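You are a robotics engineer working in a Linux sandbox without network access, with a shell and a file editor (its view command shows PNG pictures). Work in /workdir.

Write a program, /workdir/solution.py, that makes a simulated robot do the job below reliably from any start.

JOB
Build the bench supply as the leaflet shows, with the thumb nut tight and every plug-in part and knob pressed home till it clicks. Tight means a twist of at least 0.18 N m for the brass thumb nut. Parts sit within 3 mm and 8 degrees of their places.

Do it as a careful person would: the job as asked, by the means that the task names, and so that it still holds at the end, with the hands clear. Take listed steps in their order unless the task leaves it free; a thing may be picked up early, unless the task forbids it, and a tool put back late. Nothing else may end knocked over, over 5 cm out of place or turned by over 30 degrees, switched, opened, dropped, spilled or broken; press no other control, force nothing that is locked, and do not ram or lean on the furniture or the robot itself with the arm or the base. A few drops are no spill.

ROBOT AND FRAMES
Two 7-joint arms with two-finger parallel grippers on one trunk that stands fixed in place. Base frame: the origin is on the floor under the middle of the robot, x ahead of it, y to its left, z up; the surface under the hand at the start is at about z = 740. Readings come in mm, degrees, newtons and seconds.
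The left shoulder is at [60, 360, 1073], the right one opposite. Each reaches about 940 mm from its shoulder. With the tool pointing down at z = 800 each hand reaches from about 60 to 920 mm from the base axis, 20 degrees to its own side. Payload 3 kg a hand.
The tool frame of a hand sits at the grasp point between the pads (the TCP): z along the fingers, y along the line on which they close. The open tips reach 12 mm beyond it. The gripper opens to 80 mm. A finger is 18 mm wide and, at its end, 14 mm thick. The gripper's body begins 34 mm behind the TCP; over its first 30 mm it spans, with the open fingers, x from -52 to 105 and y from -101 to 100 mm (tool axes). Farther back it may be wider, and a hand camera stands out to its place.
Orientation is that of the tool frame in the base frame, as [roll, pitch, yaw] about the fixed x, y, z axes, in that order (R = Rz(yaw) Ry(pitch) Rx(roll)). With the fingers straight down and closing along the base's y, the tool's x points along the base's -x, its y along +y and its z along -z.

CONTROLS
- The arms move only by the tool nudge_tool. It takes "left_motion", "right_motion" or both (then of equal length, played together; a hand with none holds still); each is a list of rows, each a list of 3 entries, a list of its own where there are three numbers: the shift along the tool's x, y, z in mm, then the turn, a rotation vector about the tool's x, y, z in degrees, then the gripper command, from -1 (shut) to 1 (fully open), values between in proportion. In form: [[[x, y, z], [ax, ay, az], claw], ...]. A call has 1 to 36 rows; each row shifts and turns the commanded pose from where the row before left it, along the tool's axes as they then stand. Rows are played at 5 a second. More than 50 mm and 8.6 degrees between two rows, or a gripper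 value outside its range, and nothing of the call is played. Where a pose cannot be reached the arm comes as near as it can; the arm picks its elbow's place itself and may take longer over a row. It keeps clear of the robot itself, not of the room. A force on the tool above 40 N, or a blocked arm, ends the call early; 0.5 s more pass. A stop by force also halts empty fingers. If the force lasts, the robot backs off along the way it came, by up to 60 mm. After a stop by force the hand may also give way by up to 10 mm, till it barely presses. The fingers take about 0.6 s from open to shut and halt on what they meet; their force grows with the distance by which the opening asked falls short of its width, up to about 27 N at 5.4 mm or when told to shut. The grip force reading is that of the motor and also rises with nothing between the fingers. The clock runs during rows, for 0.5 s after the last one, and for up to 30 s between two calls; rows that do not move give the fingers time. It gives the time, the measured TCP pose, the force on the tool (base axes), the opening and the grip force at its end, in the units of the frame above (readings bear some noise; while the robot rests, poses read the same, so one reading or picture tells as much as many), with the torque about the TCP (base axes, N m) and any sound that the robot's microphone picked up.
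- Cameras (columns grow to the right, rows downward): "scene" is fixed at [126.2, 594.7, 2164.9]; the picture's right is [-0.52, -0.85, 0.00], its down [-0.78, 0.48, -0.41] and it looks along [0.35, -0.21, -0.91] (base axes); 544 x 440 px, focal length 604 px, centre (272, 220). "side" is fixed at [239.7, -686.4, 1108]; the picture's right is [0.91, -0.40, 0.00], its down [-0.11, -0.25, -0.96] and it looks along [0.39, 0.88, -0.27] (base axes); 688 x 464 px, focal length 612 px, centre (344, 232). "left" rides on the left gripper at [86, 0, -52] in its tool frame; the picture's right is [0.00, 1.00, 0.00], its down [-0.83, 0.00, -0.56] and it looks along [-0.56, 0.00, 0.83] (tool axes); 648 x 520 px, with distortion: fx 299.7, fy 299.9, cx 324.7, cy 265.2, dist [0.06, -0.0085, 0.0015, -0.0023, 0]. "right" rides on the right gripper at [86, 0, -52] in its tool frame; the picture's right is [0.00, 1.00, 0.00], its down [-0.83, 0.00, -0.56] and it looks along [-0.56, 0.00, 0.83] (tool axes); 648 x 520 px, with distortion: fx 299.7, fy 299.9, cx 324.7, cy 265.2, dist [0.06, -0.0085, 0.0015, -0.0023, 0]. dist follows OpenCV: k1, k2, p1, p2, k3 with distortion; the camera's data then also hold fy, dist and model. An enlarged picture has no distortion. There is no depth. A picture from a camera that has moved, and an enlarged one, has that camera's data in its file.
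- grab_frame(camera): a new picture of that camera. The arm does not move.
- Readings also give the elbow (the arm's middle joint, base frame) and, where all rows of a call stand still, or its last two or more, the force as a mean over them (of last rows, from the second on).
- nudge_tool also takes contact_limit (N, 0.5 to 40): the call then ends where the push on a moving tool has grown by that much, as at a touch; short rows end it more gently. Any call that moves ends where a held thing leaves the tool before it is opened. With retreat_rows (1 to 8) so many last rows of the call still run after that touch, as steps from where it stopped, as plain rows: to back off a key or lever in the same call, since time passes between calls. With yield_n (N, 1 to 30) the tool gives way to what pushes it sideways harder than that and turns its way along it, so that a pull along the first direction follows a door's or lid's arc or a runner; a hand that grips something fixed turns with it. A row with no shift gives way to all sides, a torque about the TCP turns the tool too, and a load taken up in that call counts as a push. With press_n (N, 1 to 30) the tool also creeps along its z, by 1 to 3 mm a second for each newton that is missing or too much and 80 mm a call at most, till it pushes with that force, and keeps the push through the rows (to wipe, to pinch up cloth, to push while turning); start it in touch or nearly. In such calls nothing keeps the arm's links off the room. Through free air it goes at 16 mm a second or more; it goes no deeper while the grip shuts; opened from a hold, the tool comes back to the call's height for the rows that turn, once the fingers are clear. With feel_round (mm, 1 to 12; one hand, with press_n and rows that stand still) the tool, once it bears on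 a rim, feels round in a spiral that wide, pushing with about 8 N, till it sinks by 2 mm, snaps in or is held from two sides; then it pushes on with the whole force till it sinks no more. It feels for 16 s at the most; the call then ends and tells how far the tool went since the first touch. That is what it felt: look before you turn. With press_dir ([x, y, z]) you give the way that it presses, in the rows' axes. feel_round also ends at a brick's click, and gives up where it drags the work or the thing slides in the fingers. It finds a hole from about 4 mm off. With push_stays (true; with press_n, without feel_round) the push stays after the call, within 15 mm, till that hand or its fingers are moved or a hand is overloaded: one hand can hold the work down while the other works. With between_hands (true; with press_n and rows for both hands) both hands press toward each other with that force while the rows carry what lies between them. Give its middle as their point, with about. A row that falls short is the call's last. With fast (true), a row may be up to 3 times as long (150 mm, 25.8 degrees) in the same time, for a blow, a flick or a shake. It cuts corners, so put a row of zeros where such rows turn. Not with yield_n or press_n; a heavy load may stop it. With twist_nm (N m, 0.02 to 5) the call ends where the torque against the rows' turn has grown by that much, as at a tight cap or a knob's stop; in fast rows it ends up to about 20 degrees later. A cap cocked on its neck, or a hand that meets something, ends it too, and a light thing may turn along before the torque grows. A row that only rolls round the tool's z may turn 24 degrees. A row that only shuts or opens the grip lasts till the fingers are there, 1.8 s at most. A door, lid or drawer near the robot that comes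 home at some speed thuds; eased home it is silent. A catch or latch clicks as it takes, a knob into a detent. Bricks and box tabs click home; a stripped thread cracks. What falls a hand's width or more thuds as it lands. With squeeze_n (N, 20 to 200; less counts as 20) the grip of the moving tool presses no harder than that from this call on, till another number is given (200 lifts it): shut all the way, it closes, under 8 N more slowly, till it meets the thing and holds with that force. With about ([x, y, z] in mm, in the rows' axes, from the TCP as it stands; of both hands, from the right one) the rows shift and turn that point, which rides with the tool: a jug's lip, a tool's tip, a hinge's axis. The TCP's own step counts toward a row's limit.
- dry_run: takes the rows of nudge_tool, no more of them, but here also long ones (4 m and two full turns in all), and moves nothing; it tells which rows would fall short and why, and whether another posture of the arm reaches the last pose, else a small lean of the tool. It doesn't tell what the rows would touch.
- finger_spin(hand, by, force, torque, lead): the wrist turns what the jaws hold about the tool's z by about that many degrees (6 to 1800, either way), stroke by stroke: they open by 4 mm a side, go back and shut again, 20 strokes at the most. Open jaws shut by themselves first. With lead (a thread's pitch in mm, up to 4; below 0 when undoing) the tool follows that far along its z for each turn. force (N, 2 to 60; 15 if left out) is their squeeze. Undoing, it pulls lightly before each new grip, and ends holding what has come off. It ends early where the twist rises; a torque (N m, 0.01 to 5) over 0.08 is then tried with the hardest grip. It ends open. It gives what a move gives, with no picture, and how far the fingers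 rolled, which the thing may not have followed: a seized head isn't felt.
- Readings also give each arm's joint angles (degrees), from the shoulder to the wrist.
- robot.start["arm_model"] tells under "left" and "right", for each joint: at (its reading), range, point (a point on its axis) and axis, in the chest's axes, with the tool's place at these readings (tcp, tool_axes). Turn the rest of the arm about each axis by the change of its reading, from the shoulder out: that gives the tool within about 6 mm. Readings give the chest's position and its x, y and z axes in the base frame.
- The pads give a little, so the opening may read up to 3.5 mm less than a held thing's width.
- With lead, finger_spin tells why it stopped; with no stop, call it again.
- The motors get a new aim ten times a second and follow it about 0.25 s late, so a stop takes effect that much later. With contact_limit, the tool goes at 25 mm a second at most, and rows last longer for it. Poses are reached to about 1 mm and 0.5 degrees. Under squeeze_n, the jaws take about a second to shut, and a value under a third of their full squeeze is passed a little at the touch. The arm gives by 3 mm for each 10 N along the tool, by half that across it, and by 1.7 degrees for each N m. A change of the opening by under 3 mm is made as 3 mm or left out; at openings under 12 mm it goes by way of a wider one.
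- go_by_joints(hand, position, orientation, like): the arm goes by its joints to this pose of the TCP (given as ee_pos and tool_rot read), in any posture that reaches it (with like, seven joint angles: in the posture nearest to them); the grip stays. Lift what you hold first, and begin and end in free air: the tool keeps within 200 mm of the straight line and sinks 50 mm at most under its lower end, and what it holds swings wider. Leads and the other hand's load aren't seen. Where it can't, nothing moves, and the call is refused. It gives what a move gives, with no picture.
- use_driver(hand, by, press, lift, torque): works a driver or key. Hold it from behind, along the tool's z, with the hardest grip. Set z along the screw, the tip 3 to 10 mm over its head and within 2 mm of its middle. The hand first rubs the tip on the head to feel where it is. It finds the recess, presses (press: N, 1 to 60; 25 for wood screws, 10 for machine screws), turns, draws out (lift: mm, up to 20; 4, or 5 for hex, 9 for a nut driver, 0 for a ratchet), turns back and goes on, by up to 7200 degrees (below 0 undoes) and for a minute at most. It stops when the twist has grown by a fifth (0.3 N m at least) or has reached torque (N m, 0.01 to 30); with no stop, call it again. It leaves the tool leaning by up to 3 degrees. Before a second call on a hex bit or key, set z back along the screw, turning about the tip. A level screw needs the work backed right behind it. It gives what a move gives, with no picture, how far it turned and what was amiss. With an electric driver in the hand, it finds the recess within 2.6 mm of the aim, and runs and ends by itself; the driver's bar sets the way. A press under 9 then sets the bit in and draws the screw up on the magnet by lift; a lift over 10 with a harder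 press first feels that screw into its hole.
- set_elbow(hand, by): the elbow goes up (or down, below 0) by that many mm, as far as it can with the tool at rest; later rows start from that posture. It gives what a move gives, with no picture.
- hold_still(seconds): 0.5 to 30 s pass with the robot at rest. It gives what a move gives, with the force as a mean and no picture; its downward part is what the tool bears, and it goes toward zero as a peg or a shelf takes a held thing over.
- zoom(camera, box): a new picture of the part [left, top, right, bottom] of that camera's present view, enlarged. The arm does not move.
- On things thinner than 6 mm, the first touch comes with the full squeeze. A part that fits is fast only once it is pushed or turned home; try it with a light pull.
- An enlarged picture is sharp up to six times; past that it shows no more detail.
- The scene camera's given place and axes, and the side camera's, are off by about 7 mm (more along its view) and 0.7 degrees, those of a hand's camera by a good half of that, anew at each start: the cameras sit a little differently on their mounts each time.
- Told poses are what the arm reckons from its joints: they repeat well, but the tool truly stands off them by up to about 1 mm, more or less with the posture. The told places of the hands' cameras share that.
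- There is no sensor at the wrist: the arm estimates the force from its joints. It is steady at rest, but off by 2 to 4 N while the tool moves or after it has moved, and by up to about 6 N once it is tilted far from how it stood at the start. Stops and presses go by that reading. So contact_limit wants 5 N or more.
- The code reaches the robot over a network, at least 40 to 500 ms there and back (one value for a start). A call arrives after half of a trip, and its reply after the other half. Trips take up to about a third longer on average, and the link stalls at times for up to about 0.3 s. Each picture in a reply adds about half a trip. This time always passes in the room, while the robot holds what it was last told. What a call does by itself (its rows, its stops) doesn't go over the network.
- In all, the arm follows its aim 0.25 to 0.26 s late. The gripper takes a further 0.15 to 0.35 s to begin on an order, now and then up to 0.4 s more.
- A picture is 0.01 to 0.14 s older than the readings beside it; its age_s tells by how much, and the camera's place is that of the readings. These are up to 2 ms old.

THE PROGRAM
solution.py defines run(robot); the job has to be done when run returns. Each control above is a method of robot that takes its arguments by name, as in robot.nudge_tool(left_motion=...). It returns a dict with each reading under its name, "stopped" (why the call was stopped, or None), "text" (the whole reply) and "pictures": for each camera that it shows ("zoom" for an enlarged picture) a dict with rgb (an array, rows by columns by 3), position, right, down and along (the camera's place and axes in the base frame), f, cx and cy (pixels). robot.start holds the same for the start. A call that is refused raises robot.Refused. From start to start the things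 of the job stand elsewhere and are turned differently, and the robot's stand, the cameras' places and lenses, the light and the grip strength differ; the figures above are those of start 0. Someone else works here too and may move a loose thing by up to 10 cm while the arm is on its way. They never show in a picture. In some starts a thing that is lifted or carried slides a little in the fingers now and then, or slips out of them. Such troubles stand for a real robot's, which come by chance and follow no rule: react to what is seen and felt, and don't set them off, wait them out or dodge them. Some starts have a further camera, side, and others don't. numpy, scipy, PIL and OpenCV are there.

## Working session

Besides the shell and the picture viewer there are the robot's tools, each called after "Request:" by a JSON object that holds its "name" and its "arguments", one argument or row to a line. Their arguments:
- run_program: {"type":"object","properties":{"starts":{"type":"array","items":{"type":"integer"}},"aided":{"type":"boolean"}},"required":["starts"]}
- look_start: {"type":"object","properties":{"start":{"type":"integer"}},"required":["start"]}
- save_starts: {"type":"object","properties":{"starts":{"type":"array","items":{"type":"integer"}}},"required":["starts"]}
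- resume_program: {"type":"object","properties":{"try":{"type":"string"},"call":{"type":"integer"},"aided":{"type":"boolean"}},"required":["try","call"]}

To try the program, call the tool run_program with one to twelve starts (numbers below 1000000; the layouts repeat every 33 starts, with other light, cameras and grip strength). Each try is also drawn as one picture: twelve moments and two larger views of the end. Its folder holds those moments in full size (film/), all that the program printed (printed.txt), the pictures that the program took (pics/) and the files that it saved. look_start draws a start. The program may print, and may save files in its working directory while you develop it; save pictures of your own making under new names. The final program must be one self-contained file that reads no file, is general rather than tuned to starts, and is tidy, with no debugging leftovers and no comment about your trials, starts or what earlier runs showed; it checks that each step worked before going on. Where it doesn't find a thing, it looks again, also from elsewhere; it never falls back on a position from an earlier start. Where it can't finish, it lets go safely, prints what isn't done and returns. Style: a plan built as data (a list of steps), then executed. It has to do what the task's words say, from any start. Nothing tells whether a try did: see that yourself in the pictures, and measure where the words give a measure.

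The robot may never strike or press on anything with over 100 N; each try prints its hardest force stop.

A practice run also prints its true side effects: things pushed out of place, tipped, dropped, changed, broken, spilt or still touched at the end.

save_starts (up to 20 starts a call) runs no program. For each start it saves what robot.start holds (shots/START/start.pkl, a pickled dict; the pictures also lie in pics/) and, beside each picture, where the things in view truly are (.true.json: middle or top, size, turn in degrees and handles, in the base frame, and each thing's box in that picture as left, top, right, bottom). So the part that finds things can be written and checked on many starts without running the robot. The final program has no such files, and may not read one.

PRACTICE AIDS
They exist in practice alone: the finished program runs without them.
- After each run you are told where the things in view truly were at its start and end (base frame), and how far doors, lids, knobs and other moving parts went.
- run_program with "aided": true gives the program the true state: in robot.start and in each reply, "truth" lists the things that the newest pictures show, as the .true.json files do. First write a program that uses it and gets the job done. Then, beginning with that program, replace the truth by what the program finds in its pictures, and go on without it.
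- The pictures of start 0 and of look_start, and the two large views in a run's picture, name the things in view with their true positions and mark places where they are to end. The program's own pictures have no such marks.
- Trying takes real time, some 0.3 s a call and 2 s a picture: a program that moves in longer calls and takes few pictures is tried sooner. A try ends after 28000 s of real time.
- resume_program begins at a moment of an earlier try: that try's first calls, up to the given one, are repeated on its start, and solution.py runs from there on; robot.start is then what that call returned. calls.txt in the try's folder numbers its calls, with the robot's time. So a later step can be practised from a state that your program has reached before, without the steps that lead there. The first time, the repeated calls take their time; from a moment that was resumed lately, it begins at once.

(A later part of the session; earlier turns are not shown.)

```bash
cd /workdir; ls; wc -l src/*
```

```text
build.py
dev
mk.py
pics
runs
shots
solution.py
src
start0
   101 src/a_head.py
   153 src/b_shape.py
   160 src/c_things.py
    68 src/d_arm.py
   249 src/e_view.py
   247 src/f_find.py
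   125 src/g_room.py
   200 src/h_rig.py
   289 src/i_plan.py
    45 src/j_steps.py
   194 src/k_look.py
   292 src/l_job.py
  2123 total
```

```bash
cd /workdir; cat src/a_head.py src/d_arm.py src/h_rig.py
```

```text
"""Builds the bench supply that the leaflet shows.

The hand cameras are calibrated on the board, and parts are found by matching solid models to
pictures. Parts that lie on their side are righted by passing them from the right hand to the
left, which fits everything. The job is the list PLAN; each step is checked before the next.
Units: mm, degrees, newtons. A pose is a 4 x 4 matrix.
"""
import itertools
from contextlib import suppress
from dataclasses import dataclass
from functools import cache, cached_property

import cv2
import numpy as np
from scipy.optimize import least_squares
from scipy.spatial import ConvexHull
from scipy.spatial.transform import Rotation


class Trouble(Exception):
    """An action did not have the intended result."""


class Missing(Exception):
    """A step cannot be done."""


# ---------------------------------------------------------------- poses

X, Y, Z = np.eye(3)


def unit(v):
    v = np.asarray(v, float)
    return v / (np.linalg.norm(v, axis=-1, keepdims=True) + 1e-12)


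def frame(rotation=None, at=(0, 0, 0)):
    pose = np.eye(4)
    if rotation is not None:
        pose[:3, :3] = rotation
    pose[:3, 3] = at
    return pose


def shift(*by):
    return frame(at=np.ravel(by))


def turn(axis, degrees):
    return frame(cv2.Rodrigues(np.radians(degrees) * np.asarray(axis, float))[0])


def nudged(step):
    """The pose given by three shifts and a rotation vector."""
    return shift(step[:3]) @ turn(step[3:], 1)


def inverse(pose):
    return frame(pose[:3, :3].T, -pose[:3, :3].T @ pose[:3, 3])


def step_of(pose):
    """The three shifts and the rotation vector of a pose."""
    return np.r_[pose[:3, 3], Rotation.from_matrix(pose[:3, :3]).as_rotvec(degrees=True)]


def gap(a, b):
    """Distance and angle between two poses."""
    step = step_of(inverse(a) @ b)
    return np.linalg.norm(step[:3]), np.linalg.norm(step[3:])


def carry(pose, points):
    return np.asarray(points, float) @ pose[:3, :3].T + pose[:3, 3]


def angle(a, b):
    return np.degrees(np.arccos(np.clip(unit(a) @ unit(b), -1, 1)))


def swing(a, b):
    """The least turn that takes direction a to direction b."""
    axis = np.cross(unit(a), unit(b))
    if np.linalg.norm(axis) < 1e-6:
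        axis = np.cross(a, np.roll(a, 1) * [1, -1, 2])
    return turn(unit(axis), angle(a, b))


def heading(pose):
    return np.degrees(np.arctan2(pose[1, 0], pose[0, 0]))


DOWN = turn(Y, 180)


def pointing(yaw, lean=0):
    """The tool pointing down, turned by yaw; a positive lean raises its camera."""
    return turn(Z, yaw) @ turn(Y, lean) @ DOWN


# ---------------------------------------------------------------- arms

class Linkage:
    """An arm's kinematics, to foresee what it reaches and in which posture."""

    def __init__(self, model, chest):
        self.zero = np.array(model['at'], float)
        self.low, self.high = np.array(model['range'], float).T
        self.points = carry(chest, model['point'])
        self.axes = unit(model['axis']) @ chest[:3, :3].T
        self.tool = chest @ frame(Rotation.from_matrix(np.transpose(model['tool_axes'])).as_matrix(),
                                  model['tcp'])

    def forward(self, joints):
        """The tool's pose, and a point and the axis of each joint."""
        moved, points, axes = np.eye(4), [], []
        for point, axis, by in zip(self.points, self.axes, joints - self.zero):
            points.append(moved[:3, :3] @ point + moved[:3, 3])
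            axes.append(moved[:3, :3] @ axis)
            joint = turn(axis, by)
            joint[:3, 3] = point - joint[:3, :3] @ point
            moved = moved @ joint
        return moved @ self.tool, np.array(points), np.array(axes)

    def slack(self, joints):
        return np.minimum(joints - self.low, self.high - joints)

    def descend(self, goal, joints):
        """Joint angles for a pose, near the given ones, with the elbow up and off the limits."""
        joints = np.array(joints, float)
        for _ in range(60):
            pose, points, axes = self.forward(joints)
            spin = cv2.Rodrigues(goal[:3, :3] @ pose[:3, :3].T)[0].ravel()
            miss = np.r_[(goal[:3, 3] - pose[:3, 3]) / 300, spin]
            jacobian = np.vstack([np.cross(axes, pose[:3, 3] - points).T / 300, axes.T])
            spread = jacobian.T @ np.linalg.inv(jacobian @ jacobian.T + 1e-3 * np.eye(6))
            wish = np.maximum(self.low + 20 - joints, 0) - np.maximum(joints - self.high + 20, 0)
            wish[2] -= 0.25 * joints[2]
            free = np.linalg.svd(jacobian)[2][-1]
            step = np.degrees(spread @ miss) + 0.6 * free * (free @ wish)
            step *= min(1, 20 / (abs(step).max() + 1e-9))
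            before, joints = joints, np.clip(joints + step, self.low + 4, self.high - 4)
            if abs(joints - before).max() < 0.08:
                break
        return joints if np.linalg.norm(miss) < 0.005 else None

    def solve(self, goal, near=None):
        """The most comfortable posture for a pose, or None if it is out of reach."""
        if near is not None:
            return self.descend(goal, near)
        wrist = goal[:3, 3] - 210 * goal[:3, 2] - self.points[0]
        if np.linalg.norm(wrist) > 830:
            return None
        bearing = np.degrees(np.arctan2(wrist[1], wrist[0])) * self.axes[0, 2]
        seed = np.array([bearing, 10, 0, 120, 0, 50, 0.0])
        pose, _, axes = self.forward(seed)
        roll = (heading(goal) - heading(pose)) * np.sign(axes[6, 2])
        rolls = [r for r in roll + 360 * np.arange(-2, 3) if self.low[6] - 50 < r < self.high[6] + 50]
        found = [self.descend(goal, np.r_[seed[:6], np.clip(r, self.low[6] + 8, self.high[6] - 8)])
                 for r in rolls]
        return min((q for q in found if q is not None), key=self.strain, default=None)

    def strain(self, joints):
        """How near a posture comes to the limits, the stretch and a low elbow; 0 is easy."""
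        cramp = np.maximum(1 - self.slack(joints) / 22, 0).sum()
        return cramp + max(68 - joints[3], 0) / 28 + max(abs(joints[2]) - 30, 0) / 40




# ---------------------------------------------------------------- moving

def rows_through(start, path, claw, stride=(48, 8.3)):
    """Rows of nudge_tool that lead from a pose through others."""
    rows = []
    for goal in path:
        whole, last = step_of(inverse(start) @ goal), start
        count = int(np.ceil(max(*np.divide(gap(start, goal), stride), 1)))
        for k in range(1, count + 1):
            pose = start @ nudged(whole * k / count)
            step, last = step_of(inverse(last) @ pose), pose
            rows.append([step[:3].tolist(), step[3:].tolist(), claw])
        start = goal
    return rows


class Arm:
    """One arm with its hand and camera. load is the part it holds, at pose hold in the tool's frame."""

    def __init__(self, robot, side, readings, bench):
        self.robot, self.side, self.readings, self.bench = robot, side, readings, bench
        chest = frame(np.transpose(readings['chest axes']), readings['chest position'])
        self.linkage = Linkage(readings['arm_model'][side], chest)
        picture = readings['pictures'][side]
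        axes = Rotation.from_matrix(np.transpose([picture['right'], picture['down'], picture['along']]))
        self.camera = Camera(inverse(self.pose) @ frame(axes.as_matrix(), picture['position']))
        self.picture_size = np.array(picture['rgb'].shape[1::-1])
        self.picture_centre, self.focal = np.array([picture['cx'], picture['cy']]), picture['f']
        self.load = self.hold = self.other = None
        self.claw, self.unsure, self.clicked = 1.0, False, False

    def reading(self, name):
        return np.array(self.readings[f'{self.side}_{name}'], float)

    @property
    def pose(self):
        return frame(Rotation.from_euler('xyz', self.reading('tool_rot'), degrees=True).as_matrix(),
                     self.reading('ee_pos'))

    @property
    def opening(self):
        return float(self.reading('opening'))

    def boxes(self):
        load = carry(self.hold, self.load.kind.shape.corners) if self.load else None
        return hand_boxes(0, self.opening, load)

    def call(self, control, **arguments):
        try:
            reply = getattr(self.robot, control)(**arguments)
        except self.robot.Refused as refusal:
            raise Trouble(f'{control} was refused: {refusal}') from refusal
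        self.readings.update({name: value for name, value in reply.items() if name != 'pictures'})
        self.clicked |= any(sound in reply['text'] for sound in ('snap', 'click'))
        return reply

    def still(self, count):
        return [[[0, 0, 0], [0, 0, 0], self.claw]] * count

    def play(self, rows, **options):
        """Plays rows till they end or are stopped; gives the last reply."""
        for first in range(0, len(rows), 36):
            reply = self.call('nudge_tool', **{self.side + '_motion': rows[first:first + 36]}, **options)
            if reply['stopped']:
                break
        return reply

    def follow(self, path, stride=(48, 8.3), **options):
        reply = self.play(rows_through(self.pose, path, self.claw, stride) + self.still(1), **options)
        if reply['stopped']:
            raise Trouble(f'the {self.side} hand was stopped: {reply["stopped"]}')

    def line_up(self, goal, way, within):
        """Goes straight to a pose, and corrects what is left over across a direction."""
        for attempt in range(6):
            miss = np.linalg.norm(np.cross(self.pose[:3, 3] - goal[:3, 3], way))
            distance, turned = gap(self.pose, goal)
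            if miss < within + 0.04 * attempt and distance < 4 and turned < 0.6:
                return
            self.follow([shift(-1.5 * way * (attempt % 2)) @ goal])
        if miss > 2 or distance > 5:
            raise Trouble(f'the {self.side} hand falls short of its aim')

    def touch(self, goal, force=8):
        """Goes toward a pose till it meets something; gives how far it stopped short."""
        self.play(rows_through(self.pose, [goal], self.claw, (5, 2)) + self.still(1), contact_limit=force)
        return gap(self.pose, goal)[0]

    def press(self, force, seconds=0, rows=(), **options):
        """Pushes straight down, for a time or through some rows; gives the reply."""
        down = self.pose[:3, :3].T @ -Z
        return self.play([*rows, *self.still(int(5 * seconds))], press_n=force, press_dir=down.tolist(), **options)

    def rise(self, by):
        self.follow([shift(0, 0, by) @ self.pose])

    def back_off(self, by):
        self.follow([self.pose @ shift(0, 0, -by)])

    def open(self, width):
        self.claw = float(np.clip(width / 40 - 1, -1, 1))
        if abs(self.opening - width) > 1.5:
            self.play(self.still(2))

    def shut(self):
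        self.claw = -1.0
        self.play(self.still(3))

    def release(self, width):
        """Opens the jaws and draws the hand back."""
        self.load, self.unsure = None, False
        self.open(width)
        self.back_off(HOVER)

    def route(self, start, joints, goal, obstacles):
        """A clear path up, across and down to a pose, and the posture at its end."""
        final = self.linkage.solve(goal)
        if final is None:
            return None
        boxes, others = self.boxes(), self.other.boxes()
        count = int(max(abs(final - joints).max() / 7, gap(start, goal)[0] / 30)) + 1
        turns = [self.linkage.forward(joints + (final - joints) * k / count)[0] for k in range(1, count)]
        first, last = (obstacles.room(pose, boxes, 15) - 1 for pose in (start, goal))
        needed = np.minimum(np.minimum(first + 3 * np.arange(count + 1), last + 3 * np.arange(count + 1)[::-1]), 15)
        for rise in (0, 20, 45, 80, 120, 170):
            heights = np.maximum([start[2, 3], goal[2, 3]], min(start[2, 3], goal[2, 3]) + rise)
            ends = np.c_[[start[:2, 3], goal[:2, 3]], heights]
            path = [frame(pose[:3, :3], ends[0] + (ends[1] - ends[0]) * k / count)
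                    for k, pose in enumerate([start, *turns, goal])]
            if all(obstacles.room(pose, boxes, 15) >= least for pose, least in zip(path, needed)) and (
                    room_between(self.other.pose, others, np.array(path), boxes).min() > 12):
                posture = joints
                for pose in path:
                    posture = posture if posture is None else self.linkage.solve(pose, posture)
                if posture is not None:
                    return path + [goal], final
        return None

    def travel(self, goal):
        """Goes to a pose in free air, round whatever is in the way."""
        obstacles = self.bench.obstacles()
        for _ in range(3):
            start, joints = self.pose, self.reading('joint angles')
            if max(gap(start, goal)) < 4:
                return
            direct = self.route(start, joints, goal, obstacles)
            self.follow(direct[0] if direct else self.detour(start, joints, goal, obstacles))
        raise Trouble(f'the {self.side} hand does not get to its aim')

    def detour(self, start, joints, goal, obstacles):
        shoulder = self.linkage.points[0]
        for ends in ((start, goal), (start,), (goal,), (start, goal, None)):
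            stops = [frame(DOWN[:3, :3], shoulder + [400, -0.25 * shoulder[1], -100]) if end is None else
                     frame(end[:3, :3], np.r_[0.75 * end[:2, 3] + 0.25 * (shoulder[:2] + [200, 0]), self.bench.table + 210])
                     for end in ends]
            path, leg = [start], (None, joints)
            for stop in stops[:1] + stops[:0:-1] + [goal]:
                leg = leg and self.route(path[-1], leg[1], stop, obstacles)
                path += leg[0] if leg else []
            if leg:
                return path
        raise Trouble(f'no clear way for the {self.side} hand')

    def park(self):
        sign = 1 if self.side == 'left' else -1
        goal = shift(380, 570 if sign > 0 else -500, self.bench.table + 250) @ pointing(0)
        if gap(self.pose, goal)[0] > 20:
            self.travel(goal)

    def look(self, point=None, radius=None):
        """A picture: the whole view, or enlarged to a radius round a point."""
        half, centre = self.picture_size / 2, self.picture_size / 2
        if point is not None:
            ahead = carry(inverse(self.pose @ self.camera.mount), point)
            half = half * min(1, radius * self.focal / ahead[2] / half[1])
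            centre = np.clip(self.picture_centre + self.focal * ahead[:2] / ahead[2], half, self.picture_size - half)
        reply = self.robot.zoom(camera=self.side, box=np.r_[centre - half, centre + half].round().astype(int).tolist())
        return self.bench.mask(View(reply['pictures']['zoom'], self.camera, self.pose, self.opening), loose=False)

    def vantage(self, point, distance, slant, yaws):
        """A free tool pose from which the camera has a point in the middle of its view.

        slant is the wished angle of that view from the vertical, yaws are the wished headings."""
        obstacles, boxes = self.bench.obstacles(), self.boxes()
        square = angle(self.camera.mount[:3, 2], Z)
        for more in (0, 10, 20, 30):
            for yaw in yaws:
                pose = pointing(yaw, square - slant - more)
                pose[:3, 3] = point - carry(pose @ self.camera.mount, distance * Z)
                if obstacles.room(pose, boxes, 25) >= 25:
                    joints = self.linkage.solve(pose)
                    if joints is not None and self.linkage.strain(joints) < 1:
                        return pose
        return None

    def bearing(self, point):
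        x, y, _ = point - self.linkage.points[0]
        return np.degrees(np.arctan2(y, x))
```

```bash
cd /workdir; cat src/g_room.py src/i_plan.py src/j_steps.py
```

```text
# ---------------------------------------------------------------- room for the hands

TIP = 12.3


def hand_boxes(inner, outer, load=None):
    """Boxes round a hand whose jaws move between two openings, with what lies behind each.

    Gives their middles and half sizes in the tool's frame; load is points that ride with it."""
    boxes = [((-36, -105, -260), (36, 105, -32)), ((-55, -20, -260), (0, 20, -36)),
             ((0, -22, -260), (109, 22, -29)), ((-78, -78, -280), (78, 78, -108))]
    for side in (-1, 1):
        for x, thick, z in ((9, 14.5, TIP), (10, 21, -5), (10.5, 27, -13)):
            near, far = sorted((side * inner / 2, side * (outer / 2 + thick)))
            boxes.append(((-x, near, -40), (x, far, z)))
    if load is not None:
        boxes.append((load.min(0), load.max(0)))
    low, high = np.array(boxes, np.float32).transpose(1, 0, 2)
    return (low + high) / 2, (high - low) / 2


def on_fingertips(tool, point):
    """A tool's pose, shifted so that the lowest of its shut fingertips lies at a point."""
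    return frame(tool[:3, :3], point) @ shift(9 * np.clip(10 * tool[2, 0], -1, 1), 0, -TIP)


def room_between(tool, boxes, other_tools, other_boxes):
    """The least distance between one hand and the other in each of its poses."""
    others = inverse(tool) @ other_tools
    own = np.broadcast_to(np.eye(3), (len(others), 3, 3))
    theirs = others[:, :3, :3].transpose(0, 2, 1)
    axes = np.concatenate([own, theirs, unit(np.cross(own[:, :, None], theirs[:, None]).reshape(-1, 9, 3))], 1)
    turned = axes @ others[:, :3, :3]
    apart = (axes @ boxes[0].T)[..., None] - (turned @ other_boxes[0].T + axes @ others[:, :3, 3:])[:, :, None]
    spans = (abs(axes) @ boxes[1].T)[..., None] + (abs(turned) @ other_boxes[1].T)[:, :, None]
    real = np.linalg.norm(axes, axis=2)[..., None, None] > 0.5
    return np.where(real, abs(apart) - spans, -1e3).max(1).min((1, 2))


class Obstacles:
    """Points on things, and planes (normal and offset) that the hands keep in front of."""

    def __init__(self, points, planes=()):
        self.points, self.planes = np.float32(points).reshape(-1, 3), np.reshape(planes, (-1, 4))

    def near(self, point, radius):
        return Obstacles(self.points[np.linalg.norm(self.points[:, :2] - point[:2], axis=1) < radius], self.planes)

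    def room(self, tool, boxes, enough=8.0):
        """How far the boxes of a hand stay from everything, up to enough."""
        middles, halves = boxes
        facing = self.planes[:, :3] @ tool[:3, :3]
        offsets = self.planes[:, :3] @ tool[:3, 3] + self.planes[:, 3]
        room = (facing @ middles.T - abs(facing) @ halves.T + offsets[:, None]).min(initial=enough)
        points = np.float32(tool[:3, :3].T) @ (self.points - np.float32(tool[:3, 3])).T
        points = points[:, points[2] < (middles + halves)[:, 2].max() + enough]
        for middle, half in zip(middles, halves):
            close = points[:, abs(points[0] - middle[0]) < half[0] + enough]
            room = (abs(close - middle[:, None]) - half[:, None]).max(0).min(initial=room)
        return room


@dataclass(eq=False)
class Part:
    """A part and its pose, which is None while it is held or has not been found."""
    kind: Kind
    pose: np.ndarray = None
    seated: bool = False
    setbacks: int = 0


class Bench:
    """What is known of where things are. snags are points where the fingers met something."""

    def __init__(self, kinds):
        self.parts = [Part(kind) for kind in kinds]
        self.board = self.mat = self.leaflet = None
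        self.snags = np.zeros((0, 3))

    @property
    def table(self):
        return 740 if self.board is None else self.board[2, 3] - 28

    def placed(self, without=None):
        return [part for part in self.parts if part.pose is not None and part is not without]

    def obstacles(self, without=None):
        things = [(BOARD, self.board), (MAT, self.mat), (SILL, self.mat)]
        things += [(part.kind.shape, part.pose) for part in self.placed(without)]
        planes = [(0, 0, 1, -self.table)]
        if self.leaflet is not None:
            things += [(LEAFLET, self.leaflet @ shift(-4, y, 4)) for y in (-6, 6)]
        if self.mat is not None:
            planes += [np.r_[-self.mat[:3, k], self.mat[:3, k] @ self.mat[:3, 3] + wall] for k, wall in enumerate(WALLS)]
        points = [carry(pose, shape.surface) for shape, pose in things if pose is not None]
        return Obstacles(np.vstack(points + [self.snags]), planes)

    def ground(self, parts=None):
        """The bench with some of the parts on it: the seated ones unless others are given."""
        parts = [part for part in self.parts if part.seated] if parts is None else parts
        things = [(BOARD.solids, self.board), (MAT.solids, self.mat)]
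        return Ground(self.table, things + [(part.kind.shape.solids, part.pose) for part in parts])

    def mask(self, view, part=None, at=None, fittings=True, loose=True):
        """Masks the fingers and known things other than a part; those behind a point at are left."""
        things = [([*LEAFLET.solids, LEAFLET_FOOT], self.leaflet, 3)]
        things += [(STANDS, self.mat, 0.3)] + [(FITTINGS, self.board, 0.3)] * fittings
        things += [(other.kind.shape.solids, other.pose, 0.7) for other in self.placed(part) if loose or other.seated]
        eye = view.pose[:3, 3]
        depth = np.inf if at is None else np.linalg.norm(at[:2] - eye[:2])
        view.unhide()
        view.hide(finger_solids(view.opening), view.tool, 1.5)
        for solids, pose, margin in things:
            if pose is not None:
                view.hide([solid for solid in solids
                           if np.linalg.norm(carry(pose, solid.corners.mean(0))[:2] - eye[:2]) < depth], pose, margin)
        return view

    def move_board(self, pose):
        for part in self.parts:
            if part.seated:
                part.pose = pose @ inverse(self.board) @ part.pose
        self.board = pose


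# ---------------------------------------------------------------- planning

SLACK, HOVER = 6.0, 45.0
STAGE = np.array([410, 60])
HAND_OVER_COST, PUT_DOWN_COST = 1.5, 5.0


@dataclass(eq=False)
class Grasp:
    """The tool's pose in a part's frame.

    entry names the end or side that the fingers come from; doubt is how far off (mm) the pose may be."""
    kind: Kind
    pose: np.ndarray
    width: float
    cost: float = 0.0
    entry: str = 'other'
    doubt: float = 1.2

    @cached_property
    def boxes(self):
        return hand_boxes(self.width - 1, self.width + SLACK)

    @cached_property
    def possible(self):
        own = Obstacles(self.kind.shape.surface)
        return self.width < 70 and own.room(self.pose, hand_boxes(self.width + 1.6, self.width + SLACK), 1) > 0.4

    def levelled(self, degrees):
        """A rough grasp of a leaning part, with the jaws turned out of line with its faces."""
        pose = self.pose @ turn(X, degrees)
        points = carry(inverse(pose), self.kind.shape.surface)
        across = points[(abs(points[:, 0]) < 10) & (points[:, 2] < TIP + 1), 1]
        if not len(across):
            return self
        return Grasp(self.kind, pose @ shift(0, (across.min() + across.max()) / 2, 0), np.ptp(across),
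                     self.cost + abs(degrees) / 12)


@cache
def grasps_of(kind):
    """The grasps of a kind of part, but for those that its symmetry repeats."""
    entries = []
    for direction, width, breadth, low, high in kind.grips:
        face, half = turn(Z, direction - 90) @ shift(0, 0, (low + high) / 2), (high - low) / 2
        entries += [('top', face @ turn(Y, 180), width, half, breadth), ('bottom', face, width, half, breadth),
                    ('side', face @ turn(Y, 90), width, breadth, half)]
    if kind.rests_on(RESTS[0]) and kind.height > 15.5 and kind is not RING:
        x, y = kind.shape.size[:2] / 2 * (0.75 if kind.round else 1)
        entries += [('other', turn(X, 90), kind.height, y, x), ('other', turn(X, 90) @ turn(Y, 90), kind.height, x, y)]
    grasps = []
    for entry, facing, width, deep, wide in entries:
        offsets = {0}
        if entry == 'side':
            offsets |= {wide - k for k in (-3, -1.5, 0, 2, 4, 7) if k < wide} | {min(0, 7 - wide)}
        for offset, overlap, lean, flip in itertools.product(
                sorted(offsets), (6, 7, 8, 10, 12, 14, 17, 20), (0, 15, -15, 30, -30, 45, -45), (0, 180)):
            across = min(offset + 9, wide) - max(offset - 9, -wide)
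            pivot = min(overlap / 2, deep)
            pose = (facing @ shift(offset, 0, pivot - deep) @ turn(Y, lean) @ turn(Z, flip)
                    @ shift(0, 0, overlap - pivot - TIP))
            cost = (0.1 * abs(min(17, 2 * deep + 7) - overlap) + 0.25 * max(0, 9 - overlap)
                    + 0.12 * max(0, min(13, 2 * wide) - across) + (abs(lean) / 15) ** 1.5 * 0.4)
            grasps.append(Grasp(kind, pose, width, cost, entry))
    return sorted(grasps, key=lambda grasp: grasp.cost)


def grasp_held(arm):
    """The grasp in which an arm holds its part."""
    kind, pose = arm.load.kind, inverse(arm.hold)
    across = carry(arm.hold, kind.shape.surface)
    across = across[(abs(across[:, 0]) < 9) & (across[:, 2] < TIP), 1]
    square = abs(pose[2, 1]) < 0.09 and (kind.round or abs(pose[:2, 1]).max() > 0.996)
    entry = 'other' if not square else 'top' if pose[2, 2] < -0.68 else 'bottom' if pose[2, 2] > 0.68 else 'side'
    return Grasp(kind, pose, np.ptp(across) if len(across) else arm.opening, 0, entry, 0)


@dataclass
class Choice:
    """A possible move: its cost, the tool's pose at its end, and the grasp and arm that it uses."""
    cost: float
    tool: np.ndarray
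    grasp: Grasp = None
    arm: Arm = None
    giver: np.ndarray = None
    pull: np.ndarray = None


def cheapest(choices):
    return min(filter(None, choices), key=lambda choice: choice.cost, default=None)


class Planner:
    """Chooses how one part gets from where it is to its seat, among given obstacles."""

    def __init__(self, left, right, step, seat, obstacles):
        self.left, self.right, self.step, self.kind = left, right, step, step.kind
        self.seat, self.obstacles, self.round_seat = seat, obstacles, obstacles.near(seat[:3, 3], 170)
        self.strains, self.fits, self.offers, self.meetings = {}, {}, {}, {}

    def strain(self, arm, tool):
        """The cost of an arm's postures at a pose and on the way in; infinite if out of reach."""
        key = arm.side, (tool[:3, :3] * 20).round().astype(int).tobytes(), (tool[:3, 3] // 12).tobytes()
        if key not in self.strains:
            joints = arm.linkage.solve(tool)
            before = None if joints is None else arm.linkage.solve(tool @ shift(0, 0, -HOVER), joints)
            strain = np.inf if before is None else max(map(arm.linkage.strain, (joints, before)))
            self.strains[key] = 2 * strain if strain < 1.1 else np.inf
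        return self.strains[key]

    def fit(self, grasp):
        """The left hand's best pose for putting the part home in a grasp."""
        if grasp not in self.fits:
            best = None
            if grasp.entry == 'top' and angle(grasp.pose[:3, 2], -Z) < self.step.most_lean:
                tools = self.seat @ self.kind.turns @ grasp.pose
                for tool in sorted(tools, key=lambda tool: tool[0, 0] + 0.3 * tool[1, 0]):
                    room = self.round_seat.room(tool, grasp.boxes)
                    cost = 0.25 * max(0, 5 - room) + 0.1 * (1 + tool[0, 0])
                    if room > 0.3 + grasp.doubt and (best is None or cost < best.cost):
                        best = cheapest([best, Choice(cost + self.strain(self.left, tool), tool, grasp)])
            self.fits[grasp] = best if best and best.cost < np.inf else None
        return self.fits[grasp]

    def meeting(self, giving, taking):
        """The cost and the part's pose of the best place for two grasps to meet."""
        between = inverse(giving.pose) @ taking
        key = (between[:3, :3] * 8).round().astype(int).tobytes()
        if key not in self.meetings:
            level = swing(giving.pose[:3, 2] - taking[:3, 2], Y)
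            poses = [shift(400, 40, self.left.bench.table + height) @ turn(Z, yaw) @ turn(Y, roll) @ level
                     for height in (120, 170) for yaw in (0, -20, 20) for roll in range(0, 360, 15)]
            costs = [2 + (pose @ giving.pose)[2, 2] + (pose @ taking)[2, 2] + pose[2, 3] / 400 - 2.7 for pose in poses]
            found = []
            for cost, pose in sorted(zip(costs, poses), key=lambda pair: pair[0])[:60]:
                if cost < min((c for c, _ in found), default=3) and all(
                        self.obstacles.room(pose @ tool, giving.boxes, 15) >= 15 for tool in (giving.pose, taking)):
                    cost += self.strain(self.right, pose @ giving.pose)
                    cost += self.strain(self.left, pose @ taking) if cost < np.inf else 0
                    found += [(cost, pose @ giving.pose)] if cost < 5 else []
            self.meetings[key] = min(found, key=lambda pair: pair[0], default=None)
        return self.meetings[key]

    def offer(self, giving):
        """The best way for the left hand to take the part from above out of the right one."""
        if giving not in self.offers:
            best, options = None, []
            if giving.entry in ('side', 'bottom'):
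                spin = turn(Z, np.degrees(np.arctan2(giving.pose[1, 1], giving.pose[0, 1])))
                turns = spin @ self.kind.turns[::6] if self.kind.round else self.kind.turns
                tops = [grasp for grasp in grasps_of(self.kind)
                        if grasp.entry == 'top' and grasp.possible and grasp.pose[2, 2] < -0.8]
                for _, group in itertools.groupby(sorted(tops, key=lambda top: top.width), lambda top: top.width):
                    group = [(top, way @ top.pose) for top in group for way in turns]
                    rooms = room_between(giving.pose, giving.boxes, np.array([pose for _, pose in group]), group[0][0].boxes)
                    options += [(top.cost + 0.2 * max(0, 4 - room) + 0.8 * (abs(pose[:3, 1] @ giving.pose[:3, 1]) < 0.5),
                                 top, pose) for (top, pose), room in zip(group, rooms) if room > 0.8 + giving.doubt]
            for cost, top, pose in sorted(options, key=lambda option: option[0]):
                if best and cost >= best.cost:
                    break
                fit = self.fit(top)
                cost += fit.cost if fit else PUT_DOWN_COST if self.kind.rests_on(RESTS[0]) else np.inf
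                meeting = cost < (best.cost if best else np.inf) and self.meeting(giving, pose)
                if meeting:
                    best = cheapest([best, Choice(cost + max(meeting[0], 0), meeting[1] @ inverse(giving.pose) @ pose,
                                                  Grasp(self.kind, pose, top.width, 0, 'top'), self.left, meeting[1])])
            self.offers[giving] = best
        return self.offers[giving]

    def onward(self, arm, grasp):
        """The cost of getting the part home from an arm's grasp."""
        if arm is self.left and self.fit(grasp):
            return self.fit(grasp).cost
        if arm is self.right and self.offer(grasp):
            return HAND_OVER_COST + self.offer(grasp).cost
        return PUT_DOWN_COST + HAND_OVER_COST + 2

    def pick(self, pose, ground, limit=np.inf, arms=None):
        """The best way to pick the part up from a pose, if one costs less than limit."""
        grasps, near = grasps_of(self.kind), self.obstacles.near(pose[:3, 3], 190)
        if self.kind.round:
            x, y = pose[2 if abs(pose[2, 2]) < 0.995 else 0, :2]
            pose = pose @ turn(Z, np.degrees(np.arctan2(-x, y)))
        tools = (pose @ self.kind.turns)[:, None] @ np.array([grasp.pose for grasp in grasps])
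        rolls = np.degrees(np.arcsin(tools[..., 2, 1].clip(-1, 1)))
        options = []
        for way, number in zip(*np.nonzero((tools[..., 2, 2] < -0.55) & (abs(rolls) < 48))):
            grasp, tool, roll = grasps[number], tools[way, number], rolls[way, number]
            cost = grasp.cost + 1.5 * (1 + tool[2, 2])
            for arm in arms or (self.left, self.right):
                straight = grasp.entry == 'top' if arm is self.left else grasp.entry in ('side', 'bottom')
                onward = (0 if arm is self.left else HAND_OVER_COST) if straight else PUT_DOWN_COST + HAND_OVER_COST + 2
                if abs(roll) < 30:
                    options.append((cost + onward, cost, arm, grasp, tool, 0))
                if abs(roll) > 9 and not (self.kind.round and grasp.entry == 'side'):
                    options += [(cost + PUT_DOWN_COST + HAND_OVER_COST + 2 + abs(roll) * share / 12, cost, arm, grasp,
                                 tool, share * roll) for share in (0.5, 0.9)]
        best = None
        for bound, cost, arm, grasp, tool, roll in sorted(options, key=lambda option: option[0]):
            if bound >= (best.cost if best else limit):
                break
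            if not grasp.possible:
                continue
            if roll:
                rough = grasp.levelled(roll)
                tool, grasp, cost = tool @ inverse(grasp.pose) @ rough.pose, rough, cost + abs(roll) / 12
            tips = carry(tool, [(x, y * (grasp.width / 2 + out), TIP) for x in (-9, 9) for y in (-1, 1) for out in (1, 16)])
            if (tips[:, 2] - ground.under(tips)).min() < 1.2 or not grasp.possible:
                continue
            room = near.room(tool, grasp.boxes, 4)
            if room > 1.2:
                cost += 0.2 * (4 - room) + self.strain(arm, tool) + 0.3 * (gap(arm.pose, tool)[1] > 10)
                if cost < np.inf:
                    cost += self.onward(arm, grasp)
                    if cost < (best.cost if best else limit):
                        best = Choice(cost, tool, grasp, arm)
        return best

    def free_spots(self, ground):
        """Flat spots that both arms reach, the roomiest first."""
        spots = np.array([(x, y, 0) for x in range(370, 600, 15) for y in range(-140, 220, 15)], float)
        spots[:, 2] = ground.under(spots)
        spots = spots[np.ptp(ground.under(spots[:, None] + 55 * DIRECTIONS), axis=1) < 1]
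        tall = self.obstacles.points[self.obstacles.points[:, 2] > self.left.bench.table + 13][::5]
        room = np.array([np.linalg.norm(tall[:, :2] - spot[:2], axis=1).min() for spot in spots])
        worth = np.minimum(room, 130) - 0.15 * np.linalg.norm(spots[:, :2] - STAGE, axis=1)
        while len(spots):
            spot = spots[worth.argmax()]
            yield spot
            apart = np.linalg.norm(spots - spot, axis=1) > 70
            spots, worth = spots[apart], worth[apart]

    def put_down(self, arm, grasp, ground):
        """Where to put the part down so that the rest of its way is easiest."""
        best = None
        spin = np.eye(4)
        if self.kind.round:
            across = grasp.pose[:3, 1] if abs(grasp.pose[2, 1]) < 0.7 else grasp.pose[:3, 0]
            spin = turn(Z, -np.degrees(np.arctan2(across[1], across[0])))
        rests = [rest @ spin @ way for rest in RESTS if self.kind.rests_on(rest) for way in (np.eye(4), turn(Z, 180))]
        for spot in itertools.islice(self.free_spots(ground), 4):
            for rest, yaw in itertools.product(rests, range(0, 360, 30)):
                pose = ground.drop(self.kind, np.array([shift(spot) @ turn(Z, yaw) @ rest]))[0]
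                tool = pose @ grasp.pose
                roll = np.degrees(np.arcsin(tool[2, 1]))
                if tool[2, 2] > -0.6 or abs(roll) > 45:
                    continue
                hanging = tool @ turn(X, roll * (abs(roll) > 5)) @ inverse(grasp.pose)
                tool = shift(0, 0, 0.8) @ ground.drop(self.kind, np.array([hanging]))[0] @ grasp.pose
                tool[2, 3] += max(0, 1.2 - self.obstacles.room(tool, grasp.boxes))
                if self.obstacles.room(tool, grasp.boxes) < 1:
                    continue
                cost = abs(roll) / 10 + (tool @ inverse(grasp.pose) - pose)[2, 3] / 3 + self.strain(arm, tool)
                limit = best.cost - cost - 0.2 if best else 30
                if cost < np.inf and limit > 0:
                    again = self.pick(pose, ground, min(limit, PUT_DOWN_COST + HAND_OVER_COST + 2))
                    best = cheapest([best, Choice(cost + (again.cost if again else 20), tool, grasp, arm)])
            if best and best.cost < 12:
                break
        return best

    def drag(self, pose, heaps):
        """How to pull a part that can't be taken into the open, with the shut fingertips on its top."""
        points = carry(pose, self.kind.shape.surface)
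        middle = points.mean(0)
        middle[2] = points[np.linalg.norm((points - middle)[:, :2], axis=1) < 9, 2].max(initial=middle[2])
        compass = np.array([turn(Z, yaw)[:3, 0] for yaw in range(0, 360, 20)])
        round_about = np.vstack([compass * (self.kind.radius + out) for out in (0, 8, 18)])
        pulls = []
        for pull in np.vstack([30 * compass, 55 * compass]):
            path = heaps.drop(self.kind, np.array([shift(share * pull) @ pose for share in np.linspace(0, 1, 12)]))
            end = path[-1, :3, 3]
            crowding = (abs(heaps.under(end + round_about) - heaps.under(end)) > 2).mean()
            pulls.append((np.ptp(path[:, 2, 3]) / 20 + (path[:, 2, 3].max() - path[0, 2, 3]) / 3 + 4 * crowding
                          + np.linalg.norm(end[:2] - [500, 200]) / 100, pull))
        near, boxes = self.obstacles.near(middle, 240), hand_boxes(0, 0)
        for _, pull in sorted(pulls, key=lambda pair: pair[0])[:8]:
            choices = []
            for lean, yaw, ahead in itertools.product((0, 20, 40, -20), range(0, 360, 30), (0, 6)):
                tool = on_fingertips(pointing(yaw, lean), middle + ahead * unit(pull))
                if all(near.room(shift(share * pull) @ tool, boxes) > 0.8 for share in (0, 0.5, 1)):
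                    choices += [Choice(abs(lean) / 20 + ahead / 6 + self.strain(arm, tool)
                                       + self.strain(arm, shift(pull) @ tool), tool, arm=arm, pull=pull)
                                for arm in (self.left, self.right)]
            if choices and cheapest(choices).cost < np.inf:
                return cheapest(choices)
        return None


# ---------------------------------------------------------------- the plan

@dataclass
class Step:
    """A part's place on the board, with the heights of its foot as it enters and once it is home."""
    action: str
    kind: Kind
    place: tuple
    mouth: float
    floor: float
    most_lean: float = 35

    @property
    def travel(self):
        return self.mouth - self.floor

    def seat(self, board):
        return board @ shift(*self.place, self.floor + self.kind.height / 2)


PITCH = 1.0
PLAN = [
    Step('lay', RING, (-103, 60), 52, 0),
    Step('lay', DISC, (-103, 60), 52, 28.3, 20),
    Step('screw', NUT, (-103, 60), 52, 40, 6),
    Step('press', FAN, (112, 60), 10, 0),
    Step('press', REGULATOR, (-20, 60), 8, 0),
    Step('press', REGULATOR, (45, 60), 8, 0),
    Step('press', RECTIFIER, (-118, -6), 5, 0),
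    Step('press', CAPACITOR, (-72, -2), 7, 0),
    Step('press', CAPACITOR, (-32, -2), 7, 0),
    Step('press', CAPACITOR, (8, -2), 7, 0),
    Step('press', CAPACITOR, (48, -2), 7, 0),
    Step('press', RELAY, (87, -6), 8, 0),
    Step('press', RELAY, (125, -6), 8, 0),
    Step('press', RED_FUSE, (-122, -64), 13, 2),
    Step('press', BLUE_FUSE, (-88, -64), 13, 2),
    Step('press', YELLOW_FUSE, (-54, -64), 13, 2),
    Step('press', TERMINAL, (-10, -66), 8, 0),
    Step('press', TERMINAL, (34, -66), 8, 0),
    Step('press', RED_KNOB, (80, -66), 21, 9),
    Step('press', WHITE_KNOB, (122, -66), 21, 9),
]
```

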